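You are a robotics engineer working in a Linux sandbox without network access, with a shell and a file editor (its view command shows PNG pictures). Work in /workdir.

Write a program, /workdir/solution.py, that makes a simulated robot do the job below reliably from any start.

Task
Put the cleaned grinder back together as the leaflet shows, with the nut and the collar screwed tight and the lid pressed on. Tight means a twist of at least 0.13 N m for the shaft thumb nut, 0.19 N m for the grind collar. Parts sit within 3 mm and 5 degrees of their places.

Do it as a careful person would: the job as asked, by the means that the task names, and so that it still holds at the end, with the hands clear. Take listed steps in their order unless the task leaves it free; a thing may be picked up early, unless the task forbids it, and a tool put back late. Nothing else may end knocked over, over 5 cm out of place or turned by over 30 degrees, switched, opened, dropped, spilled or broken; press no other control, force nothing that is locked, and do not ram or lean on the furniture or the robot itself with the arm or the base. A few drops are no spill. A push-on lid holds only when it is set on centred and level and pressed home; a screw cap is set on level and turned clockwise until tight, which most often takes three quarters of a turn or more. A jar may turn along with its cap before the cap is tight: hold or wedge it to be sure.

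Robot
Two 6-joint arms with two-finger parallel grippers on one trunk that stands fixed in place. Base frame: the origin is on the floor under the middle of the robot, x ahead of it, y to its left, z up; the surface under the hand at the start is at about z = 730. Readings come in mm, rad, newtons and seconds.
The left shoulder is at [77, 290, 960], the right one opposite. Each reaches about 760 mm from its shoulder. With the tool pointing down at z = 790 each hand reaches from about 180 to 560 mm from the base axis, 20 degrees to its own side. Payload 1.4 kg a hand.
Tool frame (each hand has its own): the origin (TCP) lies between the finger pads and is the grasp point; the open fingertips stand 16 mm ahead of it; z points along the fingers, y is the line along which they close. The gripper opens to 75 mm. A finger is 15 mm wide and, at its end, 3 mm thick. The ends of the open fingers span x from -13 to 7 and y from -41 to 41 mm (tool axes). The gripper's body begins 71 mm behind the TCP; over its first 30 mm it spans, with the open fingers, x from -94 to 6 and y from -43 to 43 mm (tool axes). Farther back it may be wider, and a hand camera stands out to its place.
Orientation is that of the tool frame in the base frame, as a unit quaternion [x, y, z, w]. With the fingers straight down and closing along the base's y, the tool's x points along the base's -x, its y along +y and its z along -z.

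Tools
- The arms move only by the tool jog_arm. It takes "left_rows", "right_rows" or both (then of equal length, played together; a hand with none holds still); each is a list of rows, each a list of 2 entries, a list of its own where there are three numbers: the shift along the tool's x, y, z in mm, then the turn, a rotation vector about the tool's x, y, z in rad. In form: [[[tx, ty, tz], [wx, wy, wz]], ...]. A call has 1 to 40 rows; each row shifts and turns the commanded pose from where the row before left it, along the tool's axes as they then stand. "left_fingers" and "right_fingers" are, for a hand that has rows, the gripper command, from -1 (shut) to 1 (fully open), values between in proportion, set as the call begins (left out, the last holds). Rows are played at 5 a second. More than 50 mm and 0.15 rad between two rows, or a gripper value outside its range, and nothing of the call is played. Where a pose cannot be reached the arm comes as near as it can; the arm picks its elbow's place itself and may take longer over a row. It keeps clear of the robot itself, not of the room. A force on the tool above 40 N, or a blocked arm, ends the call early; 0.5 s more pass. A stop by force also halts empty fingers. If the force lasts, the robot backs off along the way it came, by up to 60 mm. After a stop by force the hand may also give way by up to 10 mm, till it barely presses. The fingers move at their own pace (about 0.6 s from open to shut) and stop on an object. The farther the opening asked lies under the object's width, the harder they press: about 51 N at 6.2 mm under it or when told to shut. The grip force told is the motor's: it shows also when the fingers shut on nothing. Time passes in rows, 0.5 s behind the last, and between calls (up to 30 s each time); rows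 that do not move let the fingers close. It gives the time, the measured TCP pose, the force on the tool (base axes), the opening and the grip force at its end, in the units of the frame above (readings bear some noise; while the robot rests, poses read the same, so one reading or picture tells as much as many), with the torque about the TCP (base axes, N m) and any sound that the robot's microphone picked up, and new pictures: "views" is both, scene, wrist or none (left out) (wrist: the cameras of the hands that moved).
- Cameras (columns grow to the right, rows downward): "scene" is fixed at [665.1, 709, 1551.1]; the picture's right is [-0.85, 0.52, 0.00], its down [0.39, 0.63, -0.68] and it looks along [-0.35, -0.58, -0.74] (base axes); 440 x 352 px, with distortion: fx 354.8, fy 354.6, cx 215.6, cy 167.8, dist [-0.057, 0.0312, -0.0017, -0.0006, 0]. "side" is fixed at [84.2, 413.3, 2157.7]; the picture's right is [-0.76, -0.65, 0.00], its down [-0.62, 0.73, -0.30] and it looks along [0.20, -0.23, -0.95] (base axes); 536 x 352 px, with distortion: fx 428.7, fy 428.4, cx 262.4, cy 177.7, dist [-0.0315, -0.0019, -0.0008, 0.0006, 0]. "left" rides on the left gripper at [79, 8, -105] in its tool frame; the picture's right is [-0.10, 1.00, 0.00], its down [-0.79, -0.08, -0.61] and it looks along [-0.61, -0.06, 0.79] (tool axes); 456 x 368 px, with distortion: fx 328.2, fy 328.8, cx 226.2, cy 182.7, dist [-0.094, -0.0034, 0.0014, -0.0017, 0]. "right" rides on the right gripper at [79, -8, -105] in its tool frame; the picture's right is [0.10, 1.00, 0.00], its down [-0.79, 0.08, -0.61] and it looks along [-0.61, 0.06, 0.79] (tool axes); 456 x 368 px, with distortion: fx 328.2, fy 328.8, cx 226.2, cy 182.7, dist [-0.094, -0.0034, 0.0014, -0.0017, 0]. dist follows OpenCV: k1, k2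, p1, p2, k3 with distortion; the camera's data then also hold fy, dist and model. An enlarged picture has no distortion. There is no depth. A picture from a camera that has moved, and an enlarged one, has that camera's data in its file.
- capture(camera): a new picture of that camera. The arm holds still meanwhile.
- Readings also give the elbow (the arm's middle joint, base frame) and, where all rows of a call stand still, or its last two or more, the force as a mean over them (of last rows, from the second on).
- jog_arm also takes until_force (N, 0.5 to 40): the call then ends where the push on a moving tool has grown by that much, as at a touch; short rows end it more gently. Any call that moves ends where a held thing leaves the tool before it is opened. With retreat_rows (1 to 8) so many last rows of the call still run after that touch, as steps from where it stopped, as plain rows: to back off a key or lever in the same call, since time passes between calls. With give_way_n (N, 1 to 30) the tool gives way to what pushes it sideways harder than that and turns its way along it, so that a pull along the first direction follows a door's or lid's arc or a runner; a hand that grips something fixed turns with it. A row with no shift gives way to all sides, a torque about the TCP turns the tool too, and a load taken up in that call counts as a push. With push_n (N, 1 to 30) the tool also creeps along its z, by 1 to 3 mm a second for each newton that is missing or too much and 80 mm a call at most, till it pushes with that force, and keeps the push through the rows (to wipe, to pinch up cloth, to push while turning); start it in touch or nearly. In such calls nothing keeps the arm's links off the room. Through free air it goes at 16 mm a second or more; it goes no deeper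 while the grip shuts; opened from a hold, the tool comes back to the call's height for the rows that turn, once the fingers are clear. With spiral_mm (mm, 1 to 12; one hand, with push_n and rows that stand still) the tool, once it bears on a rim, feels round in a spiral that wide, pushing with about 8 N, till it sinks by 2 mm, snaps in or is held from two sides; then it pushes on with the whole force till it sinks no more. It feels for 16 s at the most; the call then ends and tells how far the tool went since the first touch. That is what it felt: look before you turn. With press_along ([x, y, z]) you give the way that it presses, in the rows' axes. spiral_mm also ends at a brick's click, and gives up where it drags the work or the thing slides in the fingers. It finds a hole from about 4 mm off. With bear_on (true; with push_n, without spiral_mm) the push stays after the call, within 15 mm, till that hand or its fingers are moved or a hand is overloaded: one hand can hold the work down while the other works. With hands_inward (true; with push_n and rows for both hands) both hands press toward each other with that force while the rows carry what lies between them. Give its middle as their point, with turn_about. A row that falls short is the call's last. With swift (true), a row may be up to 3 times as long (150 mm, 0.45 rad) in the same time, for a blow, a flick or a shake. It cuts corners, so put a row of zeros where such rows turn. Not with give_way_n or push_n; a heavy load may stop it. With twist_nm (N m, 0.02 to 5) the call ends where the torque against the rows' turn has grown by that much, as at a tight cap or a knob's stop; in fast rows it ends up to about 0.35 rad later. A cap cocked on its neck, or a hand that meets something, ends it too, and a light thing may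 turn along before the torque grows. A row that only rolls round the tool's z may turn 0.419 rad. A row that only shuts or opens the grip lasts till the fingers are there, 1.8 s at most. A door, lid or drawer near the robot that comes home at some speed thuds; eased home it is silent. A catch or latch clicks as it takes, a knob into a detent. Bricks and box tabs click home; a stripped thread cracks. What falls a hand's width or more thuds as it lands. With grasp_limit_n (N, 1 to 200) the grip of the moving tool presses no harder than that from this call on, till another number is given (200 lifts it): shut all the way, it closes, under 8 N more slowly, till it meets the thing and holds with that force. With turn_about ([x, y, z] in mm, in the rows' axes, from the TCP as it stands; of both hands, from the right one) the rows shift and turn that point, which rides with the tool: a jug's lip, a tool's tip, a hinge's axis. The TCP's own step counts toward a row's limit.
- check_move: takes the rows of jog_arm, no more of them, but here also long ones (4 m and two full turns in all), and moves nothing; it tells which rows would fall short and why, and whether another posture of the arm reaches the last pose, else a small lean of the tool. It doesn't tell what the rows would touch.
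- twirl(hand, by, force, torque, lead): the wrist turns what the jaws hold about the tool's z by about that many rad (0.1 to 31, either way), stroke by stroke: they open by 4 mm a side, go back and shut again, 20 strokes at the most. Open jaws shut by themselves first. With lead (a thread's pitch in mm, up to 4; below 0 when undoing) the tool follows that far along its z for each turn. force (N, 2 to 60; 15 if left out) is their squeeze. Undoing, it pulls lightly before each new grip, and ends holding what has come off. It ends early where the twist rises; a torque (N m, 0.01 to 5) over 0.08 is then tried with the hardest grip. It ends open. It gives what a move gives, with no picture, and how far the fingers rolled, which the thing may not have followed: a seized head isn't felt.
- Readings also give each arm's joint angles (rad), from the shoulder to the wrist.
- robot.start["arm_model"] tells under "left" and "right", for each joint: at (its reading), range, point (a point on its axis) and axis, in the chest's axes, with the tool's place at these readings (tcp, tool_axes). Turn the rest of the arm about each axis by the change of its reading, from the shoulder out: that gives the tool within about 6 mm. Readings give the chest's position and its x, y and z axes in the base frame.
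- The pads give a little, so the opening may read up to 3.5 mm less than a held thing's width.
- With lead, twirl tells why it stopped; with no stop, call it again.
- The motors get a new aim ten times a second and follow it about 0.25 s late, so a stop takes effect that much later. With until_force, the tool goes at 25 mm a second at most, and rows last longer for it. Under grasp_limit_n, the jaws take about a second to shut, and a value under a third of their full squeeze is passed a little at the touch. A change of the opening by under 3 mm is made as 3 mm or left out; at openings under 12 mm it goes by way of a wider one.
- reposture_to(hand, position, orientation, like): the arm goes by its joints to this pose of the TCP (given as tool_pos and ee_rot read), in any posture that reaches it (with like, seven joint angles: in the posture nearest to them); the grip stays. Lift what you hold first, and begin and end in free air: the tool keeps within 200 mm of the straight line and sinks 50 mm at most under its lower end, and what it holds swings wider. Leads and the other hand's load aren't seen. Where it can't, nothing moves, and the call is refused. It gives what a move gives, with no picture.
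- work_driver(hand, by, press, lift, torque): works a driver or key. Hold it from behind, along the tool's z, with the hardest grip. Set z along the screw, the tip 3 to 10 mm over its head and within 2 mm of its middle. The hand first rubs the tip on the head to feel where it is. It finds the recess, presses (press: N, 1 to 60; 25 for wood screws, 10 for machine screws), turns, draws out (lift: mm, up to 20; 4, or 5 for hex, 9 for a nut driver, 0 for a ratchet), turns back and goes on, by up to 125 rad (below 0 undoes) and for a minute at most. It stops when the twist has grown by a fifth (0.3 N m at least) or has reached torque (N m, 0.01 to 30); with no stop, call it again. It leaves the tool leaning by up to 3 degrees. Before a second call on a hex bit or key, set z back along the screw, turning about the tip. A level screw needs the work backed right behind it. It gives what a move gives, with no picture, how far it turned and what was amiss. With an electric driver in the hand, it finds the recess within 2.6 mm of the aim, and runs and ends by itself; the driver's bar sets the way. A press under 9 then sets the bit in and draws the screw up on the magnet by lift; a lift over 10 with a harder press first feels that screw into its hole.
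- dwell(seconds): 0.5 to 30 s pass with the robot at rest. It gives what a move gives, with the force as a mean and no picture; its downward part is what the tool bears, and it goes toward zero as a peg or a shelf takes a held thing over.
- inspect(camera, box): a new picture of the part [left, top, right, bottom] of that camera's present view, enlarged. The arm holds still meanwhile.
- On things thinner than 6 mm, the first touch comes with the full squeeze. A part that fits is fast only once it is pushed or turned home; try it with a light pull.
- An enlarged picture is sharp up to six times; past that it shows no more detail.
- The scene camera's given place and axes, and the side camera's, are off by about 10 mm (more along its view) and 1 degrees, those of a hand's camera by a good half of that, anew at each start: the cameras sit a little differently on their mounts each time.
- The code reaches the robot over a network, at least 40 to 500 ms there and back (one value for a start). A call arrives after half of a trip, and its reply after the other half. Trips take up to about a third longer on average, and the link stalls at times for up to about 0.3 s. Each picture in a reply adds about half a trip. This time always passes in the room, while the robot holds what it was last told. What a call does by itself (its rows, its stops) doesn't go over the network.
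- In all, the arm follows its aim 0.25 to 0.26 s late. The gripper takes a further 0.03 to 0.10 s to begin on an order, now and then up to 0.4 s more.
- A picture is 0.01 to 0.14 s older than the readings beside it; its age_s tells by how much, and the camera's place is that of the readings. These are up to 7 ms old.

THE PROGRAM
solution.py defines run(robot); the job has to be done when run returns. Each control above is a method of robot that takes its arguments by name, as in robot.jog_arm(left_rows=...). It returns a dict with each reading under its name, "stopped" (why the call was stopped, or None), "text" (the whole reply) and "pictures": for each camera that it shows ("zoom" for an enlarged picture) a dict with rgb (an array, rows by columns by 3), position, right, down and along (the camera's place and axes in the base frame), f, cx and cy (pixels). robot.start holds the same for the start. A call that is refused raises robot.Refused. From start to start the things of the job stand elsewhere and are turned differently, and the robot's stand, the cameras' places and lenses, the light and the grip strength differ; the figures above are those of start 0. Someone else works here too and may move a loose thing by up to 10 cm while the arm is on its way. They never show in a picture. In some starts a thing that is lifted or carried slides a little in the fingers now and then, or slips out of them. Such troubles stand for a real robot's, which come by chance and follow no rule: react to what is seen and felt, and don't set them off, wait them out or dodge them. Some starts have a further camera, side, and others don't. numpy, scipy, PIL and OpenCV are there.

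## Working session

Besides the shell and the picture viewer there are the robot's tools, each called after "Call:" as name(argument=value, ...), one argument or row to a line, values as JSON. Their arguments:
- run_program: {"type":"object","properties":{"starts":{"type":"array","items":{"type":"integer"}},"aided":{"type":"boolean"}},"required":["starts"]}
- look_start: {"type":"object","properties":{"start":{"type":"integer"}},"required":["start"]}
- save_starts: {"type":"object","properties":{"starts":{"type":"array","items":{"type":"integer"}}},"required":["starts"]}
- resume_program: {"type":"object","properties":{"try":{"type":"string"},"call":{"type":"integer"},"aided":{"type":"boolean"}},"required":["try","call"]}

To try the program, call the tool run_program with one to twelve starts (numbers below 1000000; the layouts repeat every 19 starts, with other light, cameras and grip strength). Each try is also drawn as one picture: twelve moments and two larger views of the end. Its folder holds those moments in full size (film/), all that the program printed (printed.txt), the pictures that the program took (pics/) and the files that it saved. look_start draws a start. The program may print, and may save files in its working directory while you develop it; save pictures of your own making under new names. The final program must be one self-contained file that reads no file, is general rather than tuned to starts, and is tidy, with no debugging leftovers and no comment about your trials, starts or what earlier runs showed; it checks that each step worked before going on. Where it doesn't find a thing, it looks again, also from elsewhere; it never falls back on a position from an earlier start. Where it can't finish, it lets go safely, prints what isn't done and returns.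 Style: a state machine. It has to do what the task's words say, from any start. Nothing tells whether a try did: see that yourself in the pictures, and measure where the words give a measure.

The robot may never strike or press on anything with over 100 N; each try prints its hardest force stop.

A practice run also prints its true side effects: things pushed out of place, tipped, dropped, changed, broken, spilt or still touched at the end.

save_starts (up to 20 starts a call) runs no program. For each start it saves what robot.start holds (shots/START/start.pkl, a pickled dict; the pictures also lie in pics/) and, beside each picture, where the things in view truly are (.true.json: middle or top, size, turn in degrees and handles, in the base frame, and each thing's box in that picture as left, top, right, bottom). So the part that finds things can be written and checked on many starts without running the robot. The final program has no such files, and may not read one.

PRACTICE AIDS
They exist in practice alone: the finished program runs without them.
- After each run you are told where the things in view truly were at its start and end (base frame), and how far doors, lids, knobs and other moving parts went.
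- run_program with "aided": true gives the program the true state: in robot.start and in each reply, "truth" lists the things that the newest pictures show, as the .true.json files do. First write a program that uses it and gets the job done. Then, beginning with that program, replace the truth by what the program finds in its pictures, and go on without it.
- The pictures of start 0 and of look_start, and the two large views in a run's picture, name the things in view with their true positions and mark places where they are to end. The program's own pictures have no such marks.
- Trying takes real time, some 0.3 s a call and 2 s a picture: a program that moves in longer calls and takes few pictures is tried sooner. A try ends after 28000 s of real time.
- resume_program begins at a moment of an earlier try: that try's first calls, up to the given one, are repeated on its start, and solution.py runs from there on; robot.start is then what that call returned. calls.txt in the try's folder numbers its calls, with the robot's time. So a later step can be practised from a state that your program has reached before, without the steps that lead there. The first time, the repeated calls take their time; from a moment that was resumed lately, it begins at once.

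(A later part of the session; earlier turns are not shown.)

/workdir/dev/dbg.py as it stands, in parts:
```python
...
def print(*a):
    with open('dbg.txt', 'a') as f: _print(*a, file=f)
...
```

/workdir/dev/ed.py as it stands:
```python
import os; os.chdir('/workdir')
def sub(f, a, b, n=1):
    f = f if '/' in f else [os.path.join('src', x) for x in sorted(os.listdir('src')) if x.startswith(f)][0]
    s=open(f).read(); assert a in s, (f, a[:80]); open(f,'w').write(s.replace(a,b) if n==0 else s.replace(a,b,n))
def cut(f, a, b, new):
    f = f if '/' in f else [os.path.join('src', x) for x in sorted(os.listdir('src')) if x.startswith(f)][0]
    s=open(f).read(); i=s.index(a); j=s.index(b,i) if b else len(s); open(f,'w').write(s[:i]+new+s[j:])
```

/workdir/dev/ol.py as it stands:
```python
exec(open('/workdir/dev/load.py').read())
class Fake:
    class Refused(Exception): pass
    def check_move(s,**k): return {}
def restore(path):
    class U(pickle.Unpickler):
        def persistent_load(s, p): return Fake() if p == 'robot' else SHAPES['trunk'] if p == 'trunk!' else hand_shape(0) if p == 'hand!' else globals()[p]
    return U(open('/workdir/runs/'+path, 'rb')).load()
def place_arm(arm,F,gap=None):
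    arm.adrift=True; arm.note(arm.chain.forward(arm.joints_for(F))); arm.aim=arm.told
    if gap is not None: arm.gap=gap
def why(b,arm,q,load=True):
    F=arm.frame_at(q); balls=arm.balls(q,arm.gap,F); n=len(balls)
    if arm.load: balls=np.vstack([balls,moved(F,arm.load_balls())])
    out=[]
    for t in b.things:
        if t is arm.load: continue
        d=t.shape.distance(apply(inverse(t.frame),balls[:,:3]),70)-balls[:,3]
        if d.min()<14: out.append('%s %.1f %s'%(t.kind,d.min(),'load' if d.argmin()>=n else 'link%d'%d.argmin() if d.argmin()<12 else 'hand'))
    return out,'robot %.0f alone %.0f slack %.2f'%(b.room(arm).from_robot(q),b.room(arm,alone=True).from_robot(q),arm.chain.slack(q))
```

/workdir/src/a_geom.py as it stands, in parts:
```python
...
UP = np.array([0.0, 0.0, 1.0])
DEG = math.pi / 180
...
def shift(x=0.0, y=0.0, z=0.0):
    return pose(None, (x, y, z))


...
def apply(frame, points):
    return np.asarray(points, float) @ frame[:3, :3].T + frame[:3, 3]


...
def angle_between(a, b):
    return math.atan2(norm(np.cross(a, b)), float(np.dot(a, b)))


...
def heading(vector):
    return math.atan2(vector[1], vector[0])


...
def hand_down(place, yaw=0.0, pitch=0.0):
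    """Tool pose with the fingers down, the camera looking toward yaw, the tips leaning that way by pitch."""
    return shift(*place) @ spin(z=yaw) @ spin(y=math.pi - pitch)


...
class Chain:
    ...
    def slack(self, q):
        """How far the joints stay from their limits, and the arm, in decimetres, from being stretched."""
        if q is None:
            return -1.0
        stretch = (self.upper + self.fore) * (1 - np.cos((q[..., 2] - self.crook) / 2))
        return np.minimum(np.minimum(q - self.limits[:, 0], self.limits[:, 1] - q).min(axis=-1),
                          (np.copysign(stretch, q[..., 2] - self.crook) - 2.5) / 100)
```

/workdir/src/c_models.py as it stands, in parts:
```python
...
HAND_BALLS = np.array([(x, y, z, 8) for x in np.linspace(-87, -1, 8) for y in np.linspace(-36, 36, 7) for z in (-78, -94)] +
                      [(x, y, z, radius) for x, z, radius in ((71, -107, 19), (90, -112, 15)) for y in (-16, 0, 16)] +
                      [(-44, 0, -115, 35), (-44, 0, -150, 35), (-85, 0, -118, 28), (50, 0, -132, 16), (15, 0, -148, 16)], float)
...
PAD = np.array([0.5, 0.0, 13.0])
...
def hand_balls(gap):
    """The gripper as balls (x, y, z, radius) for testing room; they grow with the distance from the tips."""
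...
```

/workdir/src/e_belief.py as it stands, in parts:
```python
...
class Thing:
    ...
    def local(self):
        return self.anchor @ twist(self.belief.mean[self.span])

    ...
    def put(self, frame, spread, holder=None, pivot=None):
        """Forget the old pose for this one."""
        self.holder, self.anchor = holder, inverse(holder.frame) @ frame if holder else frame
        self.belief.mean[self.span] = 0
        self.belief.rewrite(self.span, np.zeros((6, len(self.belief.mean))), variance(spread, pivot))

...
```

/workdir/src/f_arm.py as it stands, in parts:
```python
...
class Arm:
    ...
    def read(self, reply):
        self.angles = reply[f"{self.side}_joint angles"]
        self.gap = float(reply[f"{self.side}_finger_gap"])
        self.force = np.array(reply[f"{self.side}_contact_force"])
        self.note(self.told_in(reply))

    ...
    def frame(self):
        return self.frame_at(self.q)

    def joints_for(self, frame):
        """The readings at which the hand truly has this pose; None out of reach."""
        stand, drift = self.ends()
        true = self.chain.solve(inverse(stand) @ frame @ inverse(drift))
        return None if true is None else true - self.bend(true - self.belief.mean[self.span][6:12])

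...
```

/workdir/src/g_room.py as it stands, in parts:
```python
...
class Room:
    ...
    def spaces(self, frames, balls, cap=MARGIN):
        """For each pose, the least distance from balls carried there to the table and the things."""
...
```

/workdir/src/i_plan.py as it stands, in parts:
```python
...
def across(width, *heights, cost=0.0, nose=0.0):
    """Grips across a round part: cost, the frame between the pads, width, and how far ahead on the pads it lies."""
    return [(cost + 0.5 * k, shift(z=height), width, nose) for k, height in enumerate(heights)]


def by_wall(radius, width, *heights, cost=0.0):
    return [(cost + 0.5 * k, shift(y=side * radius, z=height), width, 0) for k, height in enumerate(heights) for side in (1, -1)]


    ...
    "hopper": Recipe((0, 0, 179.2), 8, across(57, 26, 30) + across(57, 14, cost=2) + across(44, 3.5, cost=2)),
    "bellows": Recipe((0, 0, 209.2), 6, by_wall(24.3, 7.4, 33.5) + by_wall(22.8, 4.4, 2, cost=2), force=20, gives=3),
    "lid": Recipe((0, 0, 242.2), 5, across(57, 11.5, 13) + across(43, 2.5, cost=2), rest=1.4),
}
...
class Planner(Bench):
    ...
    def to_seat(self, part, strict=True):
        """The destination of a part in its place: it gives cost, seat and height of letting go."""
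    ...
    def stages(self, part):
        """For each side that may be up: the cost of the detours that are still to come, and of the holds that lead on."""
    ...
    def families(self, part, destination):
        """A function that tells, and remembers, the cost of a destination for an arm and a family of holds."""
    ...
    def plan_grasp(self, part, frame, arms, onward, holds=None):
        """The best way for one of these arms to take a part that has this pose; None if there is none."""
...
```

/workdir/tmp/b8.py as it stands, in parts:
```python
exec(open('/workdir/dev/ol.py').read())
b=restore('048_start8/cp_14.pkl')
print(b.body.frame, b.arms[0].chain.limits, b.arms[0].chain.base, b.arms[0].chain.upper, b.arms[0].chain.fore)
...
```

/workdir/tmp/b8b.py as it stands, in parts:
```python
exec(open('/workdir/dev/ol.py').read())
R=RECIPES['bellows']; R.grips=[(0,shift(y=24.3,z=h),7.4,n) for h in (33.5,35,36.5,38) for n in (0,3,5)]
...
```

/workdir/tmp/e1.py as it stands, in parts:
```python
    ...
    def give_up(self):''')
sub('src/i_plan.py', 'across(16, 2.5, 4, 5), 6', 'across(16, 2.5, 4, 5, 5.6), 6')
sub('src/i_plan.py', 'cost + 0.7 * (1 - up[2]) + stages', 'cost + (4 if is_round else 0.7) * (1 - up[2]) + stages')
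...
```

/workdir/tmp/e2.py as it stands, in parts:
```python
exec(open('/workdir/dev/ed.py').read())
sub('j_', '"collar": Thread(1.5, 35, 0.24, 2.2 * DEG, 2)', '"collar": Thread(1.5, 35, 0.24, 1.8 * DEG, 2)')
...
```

```bash
cd /workdir; export OMP_NUM_THREADS=1 OPENBLAS_NUM_THREADS=1; cat > tmp/e3.py <<'EOF'
exec(open('/workdir/dev/ed.py').read())
sub('c_', '(90, -112, 15))', '(90, -112, 14))')
sub('src/i_plan.py', '''def by_wall(radius, width, *heights, cost=0.0):
    return [(cost + 0.5 * k, shift(y=side * radius, z=height), width, 0) for k, height in enumerate(heights) for side in (1, -1)]''',
'''def by_wall(radius, width, height, cost=0.0, nose=0.0):
    return [(cost, shift(y=side * radius, z=height), width, nose) for side in (1, -1)]''')
sub('src/i_plan.py', '''by_wall(24.3, 7.4, 33.5) + by_wall(22.8, 4.4, 2, cost=2), force=20, gives=3),''', '''by_wall(24.3, 7.4, 33.5) + by_wall(24.3, 7.4, 34.5, cost=1, nose=4)
                      + by_wall(22.8, 4.4, 2, cost=2), force=20, gives=3),''')
sub('src/i_plan.py', 'across(57, 11.5, 13) +', 'across(57, 11.5, 13, 16.5) +')
EOF
python3 tmp/e3.py; cat > tmp/b8c.py <<'EOF'
exec(open('/workdir/dev/ol.py').read())
b=restore('048_start8/cp_14.pkl')
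base=b.body.frame
for dx in (0,10,18,26):
  b.body.put(shift(x=dx)@base,[1]*6)
  for kind in ('bellows','lid'):
    part=next(p for p in b.parts if p.kind==kind); keep=part.frame
    t=time.time(); g=b.plan_grasp(part,part.frame,b.arms,b.families(part,b.to_seat(part)))
    print(dx,kind,part.middle,g and (g.arm.side,g.cost,apply(g.local,PAD),angle_between(g.local[:3,2],-UP)/DEG),{k:v[0] for k,v in b.stages(part).items()},'%.1f'%(time.time()-t))
EOF
python3 tmp/b8c.py; cat > tmp/c10.py <<'EOF'
exec(open('/workdir/dev/ol.py').read())
b=restore('048_start10/cp_01.pkl')
part=next(p for p in b.parts if p.kind=='chute'); print(part.frame, b.board.frame, [ (t.kind,t.frame[:3,3]) for t in b.things if t.kind=='leaflet'])
arm=b.arms[0]; print(arm.chain.base, b.belief.mean[arm.span])
g=b.plan_grasp(part,part.frame,b.arms,lambda *_:0); print('proper',g)
room=b.room(arm,[part],[(part.shape,part.frame)],True)
for loc in [(-35,0,33),(-30,0,33),(-25,0,33),(-20,0,33),(-14,0,33),(0,0,6),(0,0,20),(-36,0,16)]:
  for up in (0,5,8):
    p=apply(part.frame,loc)+up*UP; rad=heading(p-arm.chain.base); out=[]
    for pitch in (40,45,48,51,54):
        ok=[]
        for dy in range(-60,61,10):
            F=hand_down(p,rad+dy*DEG,pitch*DEG)@shift(*-PAD); q=arm.joints_for(F)
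            if arm.chain.slack(q)>0.01 and b.room(arm,[part],alone=True).spaces(F,hand_balls(30),1)[0]>0.5: ok.append(dy)
        out.append('%d:%s'%(pitch,(ok[0],ok[-1]) if ok else '-'))
    print(loc,up,p,'rad %.0f'%(rad/DEG),out)
EOF
python3 tmp/c10.py
```

```text
0 bellows [408.3  -79.1  759.75] ('right', np.float64(3.929138687344043), array([ 14.14, -19.9 ,  37.78]), 54.99999999999999) {(0.0, 0, 1.0): 0.0, (1.0, 0, 6.123233995736766e-17): 60.0, (1.2246467991473532e-16, 0, -1.0): 60.0, (-1.0, 0, 6.123233995736766e-17): 60.0} 0.9
0 lid [ 457.06 -307.    749.83] ('right', np.float64(3.6080657224532824), array([ 0. ,  0. , 11.5]), 54.99999999999999) {(0.0, 0, 1.0): 0.0, (1.0, 0, 6.123233995736766e-17): 15.0, (1.2246467991473532e-16, 0, -1.0): 60.0, (-1.0, 0, 6.123233995736766e-17): 0.0} 0.4
10 bellows [408.3  -79.1  759.75] ('left', np.float64(4.085309880246793), array([18.81, 15.56, 37.78]), 54.99999999999999) {(0.0, 0, 1.0): 0.0, (1.0, 0, 6.123233995736766e-17): 60.0, (1.2246467991473532e-16, 0, -1.0): 60.0, (-1.0, 0, 6.123233995736766e-17): 60.0} 0.3
10 lid [ 457.06 -307.    749.83] ('right', np.float64(3.9873687497545713), array([ 0. ,  0. , 11.5]), 54.99999999999999) {(0.0, 0, 1.0): 0.0, (1.0, 0, 6.123233995736766e-17): 15.0, (1.2246467991473532e-16, 0, -1.0): 60.0, (-1.0, 0, 6.123233995736766e-17): 0.0} 0.2
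18 bellows [408.3  -79.1  759.75] ('left', np.float64(4.394905043446491), array([18.81, 15.56, 37.78]), 54.99999999999999) {(0.0, 0, 1.0): 0.0, (1.0, 0, 6.123233995736766e-17): 60.0, (1.2246467991473532e-16, 0, -1.0): 60.0, (-1.0, 0, 6.123233995736766e-17): 60.0} 0.3
18 lid [ 457.06 -307.    749.83] None {(0.0, 0, 1.0): 0.0, (1.0, 0, 6.123233995736766e-17): 15.0, (1.2246467991473532e-16, 0, -1.0): 60.0, (-1.0, 0, 6.123233995736766e-17): 0.0} 0.3
26 bellows [408.3  -79.1  759.75] ('right', np.float64(4.727087348353379), array([ 13.88, -20.04,  37.96]), 59.99999999999998) {(0.0, 0, 1.0): 0.0, (1.0, 0, 6.123233995736766e-17): 60.0, (1.2246467991473532e-16, 0, -1.0): 60.0, (-1.0, 0, 6.123233995736766e-17): 60.0} 0.3
26 lid [ 457.06 -307.    749.83] None {(0.0, 0, 1.0): 15.0, (1.0, 0, 6.123233995736766e-17): 30.0, (1.2246467991473532e-16, 0, -1.0): 60.0, (-1.0, 0, 6.123233995736766e-17): 0.0} 0.3
[[  0.71  -0.15   0.69 673.94]
 [ -0.67   0.15   0.72  31.85]
 [ -0.21  -0.98   0.   740.48]
 [  0.     0.     0.     1.  ]] [[  1.     0.01   0.   498.02]
 [ -0.01   1.    -0.   -11.31]
 [ -0.     0.     1.   740.01]
 [  0.     0.     0.     1.  ]] [('leaflet', array([755., 205., 730.]))]
[ 60.  300.  919.1] [-15.12   3.94   1.45   0.01  -0.    -0.     0.    -0.01  -0.    -0.07  -0.05   0.02   0.     0.     0.01   0.02   0.88   0.3    0.16  -0.     0.     0.  ]
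proper None
(-35, 0, 33) 0 [671.99  79.32 748.01] rad -20 ['40:-', '45:(-20, 20)', '48:(-30, -10)', '51:(-20, -20)', '54:-']
(-35, 0, 33) 5 [671.99  79.32 753.01] rad -20 ['40:-', '45:(-20, 20)', '48:(-30, 20)', '51:(-30, -10)', '54:-']
(-35, 0, 33) 8 [671.99  79.32 756.01] rad -20 ['40:-', '45:(-20, 20)', '48:(-30, 20)', '51:(-30, 20)', '54:(-40, -10)']
(-30, 0, 33) 0 [675.53  75.95 746.95] rad -20 ['40:-', '45:(-20, 20)', '48:(-20, -20)', '51:(-30, -20)', '54:-']
(-30, 0, 33) 5 [675.53  75.95 751.95] rad -20 ['40:-', '45:(-20, 20)', '48:(-20, 20)', '51:(-30, -20)', '54:-']
(-30, 0, 33) 8 [675.53  75.95 754.95] rad -20 ['40:-', '45:(-20, 20)', '48:(-20, 20)', '51:(-30, -20)', '54:(-30, -20)']
(-25, 0, 33) 0 [679.06  72.57 745.89] rad -20 ['40:-', '45:-', '48:(-20, -20)', '51:(-30, -30)', '54:-']
(-25, 0, 33) 5 [679.06  72.57 750.89] rad -20 ['40:-', '45:(-10, 10)', '48:(-20, -20)', '51:(-30, -20)', '54:-']
(-25, 0, 33) 8 [679.06  72.57 753.89] rad -20 ['40:-', '45:(-10, 10)', '48:(-20, 20)', '51:(-30, -20)', '54:(-30, -30)']
(-20, 0, 33) 0 [682.6   69.2  744.83] rad -20 ['40:-', '45:-', '48:-', '51:-', '54:-']
(-20, 0, 33) 5 [682.6   69.2  749.83] rad -20 ['40:-', '45:(0, 0)', '48:(-20, -20)', '51:-', '54:-']
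(-20, 0, 33) 8 [682.6   69.2  752.83] rad -20 ['40:-', '45:(0, 0)', '48:(-20, -20)', '51:(-20, -20)', '54:-']
(-14, 0, 33) 0 [686.84  65.15 743.56] rad -21 ['40:-', '45:-', '48:-', '51:-', '54:-']
(-14, 0, 33) 5 [686.84  65.15 748.56] rad -21 ['40:-', '45:-', '48:-', '51:-', '54:-']
(-14, 0, 33) 8 [686.84  65.15 751.56] rad -21 ['40:-', '45:-', '48:-', '51:-', '54:-']
(0, 0, 6) 0 [678.09  36.19 740.5 ] rad -23 ['40:-', '45:-', '48:-', '51:-', '54:-']
(0, 0, 6) 5 [678.09  36.19 745.5 ] rad -23 ['40:-', '45:-', '48:-', '51:-', '54:-']
(0, 0, 6) 8 [678.09  36.19 748.5 ] rad -23 ['40:-', '45:-', '48:-', '51:-', '54:-']
(0, 0, 20) 0 [687.76  46.31 740.55] rad -22 ['40:-', '45:-', '48:-', '51:-', '54:-']
(0, 0, 20) 5 [687.76  46.31 745.55] rad -22 ['40:-', '45:-', '48:-', '51:-', '54:-']
(0, 0, 20) 8 [687.76  46.31 748.55] rad -22 ['40:-', '45:-', '48:-', '51:-', '54:-']
(-36, 0, 16) 0 [659.54  67.71 748.15] rad -21 ['40:(-10, 10)', '45:(-30, 20)', '48:(-30, 10)', '51:(-40, 0)', '54:-']
(-36, 0, 16) 5 [659.54  67.71 753.15] rad -21 ['40:(-10, 10)', '45:(-30, 20)', '48:(-30, 10)', '51:(-40, 10)', '54:-']
(-36, 0, 16) 8 [659.54  67.71 756.15] rad -21 ['40:(-10, 10)', '45:(-30, 20)', '48:(-30, 20)', '51:(-40, 10)', '54:(-40, 0)']
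```

```bash
cd /workdir && wc -l src/*.py && cat src/i_plan.py
```

```text
   175 src/a_geom.py
   203 src/b_shape.py
   202 src/c_models.py
   245 src/d_vision.py
   130 src/e_belief.py
   301 src/f_arm.py
    91 src/g_room.py
   215 src/h_bench.py
   339 src/i_plan.py
   270 src/i_skills.py
   170 src/j_fasten.py
   392 src/k_find.py
   200 src/l_job.py
  2933 total


# ---------------------------------------------------------------- how parts are held, and where they go

def across(width, *heights, cost=0.0, nose=0.0):
    """Grips across a round part: cost, the frame between the pads, width, and how far ahead on the pads it lies."""
    return [(cost + 0.5 * k, shift(z=height), width, nose) for k, height in enumerate(heights)]


def by_wall(radius, width, height, cost=0.0, nose=0.0):
    return [(cost, shift(y=side * radius, z=height), width, nose) for side in (1, -1)]


CHUTE_GRIPS = ([(0.5 * k, shift(-14, 0, z) @ spin(z=turn), 21.5, 0) for k, z in enumerate((33, 36)) for turn in (0, math.pi)] +
               [(1.0, shift(-22, 0, 32.85) @ spin(x=turn), 13.7, 0) for turn in (TURN / 4, -TURN / 4)] +
               [(1.0, shift(z=z) @ spin(z=k * TURN / 24), 22, 0) for z in (6, 14, 32) for k in range(24)])
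CHUTE_UPS = [(0.39, 0, 0.92), (1, 0, 0), (0, 1, 0), (0, -1, 0), (0, 0, -1)]


@dataclass
class Recipe:
    """Where a part belongs, in the grinder body's frame, and how it gets there.

    It is guided over the last `guide` millimetres and may be let go `drop` above the place where it comes to rest,
    which is `rest` over its seat if it has a thread.  It fits in so many `turns`, and may lie tilted by `lies` degrees.
    Left to itself in its seat, it shifts and turns by `droop`.  If it `gives` in a grip, it is put in that far off centre.
    """

    seat: tuple
    guide: float
    grips: list
    drop: float = 1.0
    rest: float = 0.0
    force: float = 200
    turns: int = 24
    lies: tuple = (90, 180)
    pitch: float = 15 * DEG
    room: float = 0.7
    droop: tuple = (0, 0, 0, 0, 0, 0)
    gives: float = 0.0

    @property
    def width(self):
        return self.grips[0][2]


# In the leaflet's order.
RECIPES = {
    "cup": Recipe((89.9, 0, 24), 3, across(53, 48, 52) + by_wall(24.4, 4.2, 53, cost=1) + across(53, 29, 8, cost=2), force=25),
    "chute": Recipe((85.6, 0, 89.7), 14, CHUTE_GRIPS, turns=1, droop=(-1.2, 0, -2, 0, 4 * DEG, 0)),
    "sweeper": Recipe((0, 0, 130), 44, across(17.2, 9.6, 10.4, 11.2) + across(39.6, 1.2, cost=3), 15, lies=(180,)),
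    "cone": Recipe((0, 0, 142), 32, across(30, 6, 8, 10, 3), 10, lies=(106, 180)),
    "spacer": Recipe((0, 0, 159), 15, across(16, 2.5, 4, 5, 5.6), 6, lies=(90,)),
    "nut": Recipe((0, 0, 163), 11, across(18, 6, 8), rest=7.2, lies=(90,)),
    "spring": Recipe((35, 0, 130), 9.2, across(9, 13.5, nose=3) + across(9, 13.5, cost=0.5) + across(9, 10, 7, cost=2)
                     + across(9, 13.2, cost=2.5, nose=5.5), 5.6, force=20, lies=(90,), pitch=35 * DEG, room=1.2),
    "carrier": Recipe((0, 0, 136.1), 13.9, across(58, 20, 21.5) + across(58, 12, 4, cost=2), 4, turns=3),
    "ring": Recipe((0, 0, 143.1), 17.1, across(47, 17.5, 19) + across(47, 11, 4, cost=2), 7),
    "collar": Recipe((0, 0, 142.2), 7.8, across(57, 36, 40) + by_wall(41.6, 4.8, 5, cost=2), rest=4.4),
    "guard": Recipe((0, 0, 168.4), 18.8, across(12.4, 22, 26) + across(43, 5, cost=2), 8, lies=(129, 90)),
    "hopper": Recipe((0, 0, 179.2), 8, across(57, 26, 30) + across(57, 14, cost=2) + across(44, 3.5, cost=2)),
    "bellows": Recipe((0, 0, 209.2), 6, by_wall(24.3, 7.4, 33.5) + by_wall(24.3, 7.4, 34.5, cost=1, nose=4)
                      + by_wall(22.8, 4.4, 2, cost=2), force=20, gives=3),
    "lid": Recipe((0, 0, 242.2), 5, across(57, 11.5, 13, 16.5) + across(43, 2.5, cost=2), rest=1.4),
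}


def ups_of(kind):
    """Which of its own directions may point up when a part lies on a level top; the most upright first."""
    return CHUTE_UPS if kind == "chute" else [(math.sin(a * DEG), 0, math.cos(a * DEG)) for a in (0, *RECIPES[kind].lies)]


def sole(shape):
    """A shape's edge points, lowered so that they reach down as far as it does."""
    return shape.points - UP * (shape.points[:, 2].min() - shape.low[2])


def lowered(shape, frame, level):
    """The pose, raised or lowered, in which a shape touches a level."""
    return shift(z=level - apply(frame, sole(shape))[:, 2].min()) @ frame


def resting(shape, up):
    """The pose of a shape that lies over the origin with this side up."""
    return lowered(shape, pose(swing(up, UP)) @ shift(*-(shape.low + shape.high) / 2), 0)


def lowest(frames, balls):
    """For each pose, how far down these balls reach."""
    return (frames[..., 2, :3] @ balls[:, :3].T + frames[..., 2, 3:] - balls[:, 3]).min(axis=-1)


def way_out(frame):
    """The direction nearest to straight up in which open fingers leave what is between them."""
    return unit(UP - frame[2, 1] * frame[:3, 1])


class Holds:
    """All the ways to hold a kind of part.  Those that differ only by a turn that is all the same are one family."""

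    SLACK = 0.05

    def __init__(self, kind):
        self.shape, recipe = SHAPES[kind], RECIPES[kind]
        yaws, pitches = range(1 if kind == "chute" else 24), np.arange(-180, 180, 5) * DEG
        rows = [(cost, spin(z=k * TURN / 24), grip, width, spin(y=math.pi - pitch) @ shift(*-PAD) @ shift(x=-nose),
                 (k - k % (24 // recipe.turns)) * len(pitches))
                for cost, grip, width, nose in recipe.grips for k in yaws for pitch in pitches]
        self.costs, turns, grips, self.widths, hands, back = map(np.array, zip(*rows))
        self.grips, self.unturned, self.locals = turns @ grips, grips @ hands, turns @ grips @ hands
        self.families = np.arange(len(rows)) - back

    def space(self, hand, opening):
        """How far a hand with this pose in the part's frame stays from the part."""
        balls = moved(hand, hand_balls(round(opening)))
        return (self.shape.distance(balls[:, :3], 40) - balls[:, 3]).min()

    @functools.lru_cache(None)
    def closes(self, i):
        """Whether the pads are the first of the hand to meet the part."""
        return self.space(self.locals[i], self.widths[i] + 1) > -1.3

    @functools.lru_cache(None)
    def usable(self, up):
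        """The families of holds that leave the hand room to come and go when the part lies with this side up."""
        frame = resting(self.shape, up)
        goals, openings = frame @ self.unturned, self.widths + 8
        return {i for i in set(self.families.tolist()) if goals[i, 2, 2] < -0.34 and abs(goals[i, 2, 1]) < 0.55
                and lowest(goals[i], hand_balls(round(openings[i]))) > 0.5 and self.closes(i)
                and all(self.space(inverse(frame) @ shift(*(height * way_out(goals[i]))) @ goals[i], openings[i]) > 0.5
                        for height in (0, 8, 18))}


class Pinches:
    """Rough holds on a part as it lies, with the pads anywhere on it; laid out like Holds."""

    SLACK = 0.01

    def __init__(self, part):
        shape, back, steps, rows = part.shape, inverse(part.frame), np.arange(-36, 37), []
        points = RANDOM.uniform(shape.low, shape.high, (2000, 3))
        points = points[shape.distance(points) < 1]
        for point, yaw in itertools.product(apply(part.frame, points[:40]), np.arange(0, TURN, 10 * DEG)):
            line = apply(back @ hand_down(point, yaw), np.outer(steps, (0, 1, 0)))
            within = np.nonzero(shape.distance(line) < 3)[0][[0, -1]]
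            grip, width = pose(back[:3, :3], line[within].mean(axis=0)) @ spin(z=yaw), within[1] - within[0]
            rows += [((width + norm(grip[:3, 3] - points.mean(axis=0))) / 12, grip, width,
                      grip @ spin(y=math.pi - pitch * DEG) @ shift(*-PAD)) for pitch in (-30, -15, 0, 15, 30, 37, 43, 48)]
        self.costs, self.grips, self.widths, self.locals = map(np.array, zip(*rows))
        self.families = np.arange(len(rows))


holds_of = functools.lru_cache(None)(Holds)


@dataclass
class Grasp:
    """A way to take a part: the frame between the pads and the hand's pose, both in the part's frame."""

    arm: Arm
    grip: np.ndarray
    local: np.ndarray
    width: float
    opening: float
    cost: float


class Planner(Bench):
    """Choosing grasps with what comes after them in mind.

    A destination is a function of an arm, its pose in the part's frame and the part's width there.
    It gives the cost of getting the part there and how to do so, or None.
    """

    HOVER = 45.0
    DETOUR = 15.0

    def seats(self, part):
        """The poses, in the body's frame, in which a part is in its place."""
        recipe = RECIPES[part.kind]
        places = [recipe.seat]
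        if part.kind == "spring":
            places = [apply(spin(z=slot), recipe.seat) for slot in SLOTS]
            others = [thing.local[:3, 3] for thing in self.things if thing.holder is self.body and thing is not part]
            places = [place for place in places if all(norm(place - other) > 10 for other in others)]
        first = SLOTS[0] if part.kind == "carrier" else 0
        return np.array([shift(*place) @ spin(z=first + k * TURN / recipe.turns)
                         for place in places for k in range(recipe.turns)])

    def to_seat(self, part, strict=True):
        """The destination of a part in its place: it gives cost, seat and height of letting go."""
        recipe, seats, body = RECIPES[part.kind], self.seats(part), self.body.frame
        rooms = {arm: self.room(arm, [part], alone=True) for arm in self.arms}
        drops = recipe.rest + np.linspace(0, recipe.drop, 4)
        rises = np.array([shift(z=height) for height in np.r_[drops, drops[-1] + 4, drops[-1] + 9, recipe.guide + 4]])
        top = shift(z=recipe.guide + 5 + Arm.RUN_UP)

        def destination(arm, local, width):
            costs = arm.strain(body @ seats @ top @ local, recipe.pitch, 0.07 if strict else 0.025)
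            order = np.argsort(costs)[:np.isfinite(costs).sum()]
            if not len(order):
                return None
            spaces = rooms[arm].spaces(body @ seats[order, None] @ rises @ local, hand_balls(round(width + 5)), 4)
            spaces = np.minimum.accumulate(spaces.reshape(len(order), -1)[:, ::-1], axis=1)[:, :-5:-1]
            totals = (costs[order, None] + 0.15 * (4 - spaces) + 1.5 * np.maximum(0, recipe.room + 1 - spaces)
                      + 0.05 * (drops - drops[0]))
            totals[spaces < recipe.room - (0 if strict else 1.5)] = np.inf
            for i in np.argsort(totals.min(axis=1)):
                k, seat = totals[i].argmin(), seats[order[i]]
                if totals[i, k] < np.inf and min(rooms[arm].at(body @ seat @ rise @ local, width + 5, cap=4, slack=0.02)
                                                 for rise in (rises[k], top)) > min(spaces[i, k], 3) - 0.1:
                    return totals[i, k], seat, drops[k]
            return None

        return destination

    def spots(self, part):
        """Places all over the board, and the cost of each for laying a part there."""
        places = apply(self.board.frame, np.mgrid[-115:116:23, -375:376:25, :1].reshape(3, -1).T)
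        free = [thing.shape.distance(apply(inverse(thing.frame), places + 6 * UP), 150)
                for thing in self.things if thing not in (part, self.board)]
        free = np.min(free + [cdist(places, apply(self.board.frame, [POST, *PEGS])).min(axis=1)], axis=0)
        free -= (part.shape.high - part.shape.low).max() / 2
        costs = np.maximum(0, 70 - free) / 30 + np.linalg.norm(places[:, :2] - (400, 0), axis=1) / 400
        return places, np.where(free > 15, costs, np.inf)

    def free_spots(self, part):
        """Some free places on the board that lie well apart, each with its cost."""
        (places, costs), spots = self.spots(part), []
        while len(spots) < 10 and costs.min() < np.inf:
            spots.append((costs.min(), places[costs.argmin()]))
            costs[np.linalg.norm(places - spots[-1][1], axis=1) < 85] = np.inf
        return spots

    def stages(self, part):
        """For each side that may be up: the cost of the detours that are still to come, and of the holds that lead on."""
        holds, ups, stages = holds_of(part.kind), ups_of(part.kind), {}
        ups = ups + [(-x, y, z) for x, y, z in ups if part.kind != "chute" and x > 0.1]
        onward, askew = self.families(part, self.to_seat(part)), (0,) if part.kind == "chute" else range(-2, 3)
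        for detours in range(len(ups)):
            for up in ups:
                if up not in stages and any(onward(arm, i) < np.inf for i in holds.usable(up) for arm in self.arms):
                    stages[up] = detours * self.DETOUR, onward
            good = {i + k for up in stages for i in holds.usable(up) for k in askew}
            onward = functools.partial(lambda good, _, i: 0 if i in good else np.inf, good)
        return {up: stages.get(up, (len(ups) * self.DETOUR, None)) for up in ups}

    def to_board(self, part, leans):
        """The destination of a part that is set down for a better grasp, askew by one of so many degrees.

        It gives the cost, the pose in which the part comes to rest, and that of the hand.
        """
        stages, is_round = self.stages(part), part.kind != "chute"
        rows = [(cost + (4 if is_round else 0.7) * (1 - up[2]) + stages[up][0], shift(*place) @ spin(z=k * TURN / 24) @ resting(part.shape, up),
                 stages[up][1], k * (up[2] > 0.99))
                for cost, place in self.free_spots(part) for up in stages for k in range(24)]
        if not rows:
            return lambda *_: None
        costs, frames, onwards, back = map(np.array, zip(*rows))
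        rooms = {arm: self.room(arm, [part], alone=True) for arm in self.arms}

        @functools.lru_cache(None)
        def further(i):
            if not onwards[i]:
                return 2
            grasp = self.plan_grasp(part, frames[i], self.arms, onwards[i])
            return grasp.cost if grasp else 2 * self.DETOUR + 3

        def destination(arm, local, width):
            roll, best = spin(z=is_round * (TURN / 4 - heading(local[:3, 1]))), None
            for lean in np.array(leans) * DEG:
                goals = frames @ roll @ local @ shift(*PAD) @ spin(y=lean) @ shift(*-PAD)
                totals = costs + 100 * lean ** 2 + arm.strain(goals, RECIPES[part.kind].pitch)
                totals[lowest(goals, hand_balls(round(width + 8))) < BOARD + 0.3] = np.inf
                for i in np.argsort(totals)[:np.isfinite(totals).sum()]:
                    if best and totals[i] + 2 > best[0]:
                        break
                    total = totals[i] + further(i - back[i])
                    if ((not best or total < best[0])
                            and min(rooms[arm].at(shift(z=z) @ goals[i], width + 8) for z in (6, 45)) > 5):
                        best = total, frames[i] @ roll, goals[i]
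            return best

        return destination

    def plan_tug(self, arm):
        """How far a hand is to draw what it holds, straight and just over the board, to a freer place."""
        (places, costs), room = self.spots(arm.load), self.room(arm)
        offsets = (places - arm.load.middle) * (1, 1, 0)
        lengths = np.linalg.norm(offsets, axis=1)
        costs = np.where((lengths > 45) & (lengths < 220), costs + lengths / 100, np.inf)
        for offset in offsets[np.argsort(costs)[:np.isfinite(costs).sum()]]:
            frames = [shift(*(share * offset)) @ arm.frame for share in np.linspace(1, 0.1, 12)]
            if all(room.at(frame, arm.gap, arm.load_balls(), 3, 0) > 2 for frame in frames):
                return offset
        raise Setback(f"no room to draw the {arm.load.kind} away")

    def families(self, part, destination):
        """A function that tells, and remembers, the cost of a destination for an arm and a family of holds."""
        holds = holds_of(part.kind)

        @functools.lru_cache(None)
        def onward(arm, i):
            way = holds.closes(i) and destination(arm, holds.locals[i], holds.widths[i])
            return way[0] if way else np.inf

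        return onward

    def permitted(self, room, goal):
        """Near its stand the robot itself is asked whether the hand may come down to a pose."""
        path = room.arm.line(goal, way_out(goal), (self.HOVER, 20, -2))
        return min(map(room.from_robot, path)) > 22 or "robot's body" not in room.arm.objection(path)

    def plan_grasp(self, part, frame, arms, onward, holds=None):
        """The best way for one of these arms to take a part that has this pose; None if there is none."""
        holds, best = holds or holds_of(part.kind), None
        rooms = [self.room(arm, [part], [(part.shape, frame)], True) for arm in arms]
        costs = holds.costs + [arm.strain(frame @ holds.locals, RECIPES[part.kind].pitch, holds.SLACK) for arm in arms]
        for k, i in zip(*np.unravel_index(np.argsort(costs, None)[:np.isfinite(costs).sum()], costs.shape)):
            if best and costs[k, i] > best.cost - 0.7:
                break
            goal = frame @ holds.locals[i]
            if not best and rooms[k].spaces(goal, hand_balls(round(holds.widths[i] + 8)), 1)[0] < 0.5:
                continue
            cost = costs[k, i] + onward(arms[k], holds.families[i])
            if cost >= (best.cost if best else np.inf):
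                continue
            way = [shift(*(height * way_out(goal))) @ goal for height in (0, 8, 18, 30, self.HOVER + 5)]
            for extra, spare in ((0, 14), (0.5, 8)):
                opening = min(75, holds.widths[i] + spare)
                space = rooms[k].spaces(way, hand_balls(round(opening)), 4).min()
                total = cost + extra + 0.25 * (4 - space)
                if (space > 0.5 and (not best or total < best.cost)
                        and min(rooms[k].at(end, opening, slack=0.6 * holds.SLACK) for end in way[::4]) > 0.5
                        and self.permitted(rooms[k], goal)):
                    best = Grasp(arms[k], holds.grips[i], holds.locals[i], holds.widths[i], opening, total)
                if space > 1.5 or space < -6:
                    break
        return best
```

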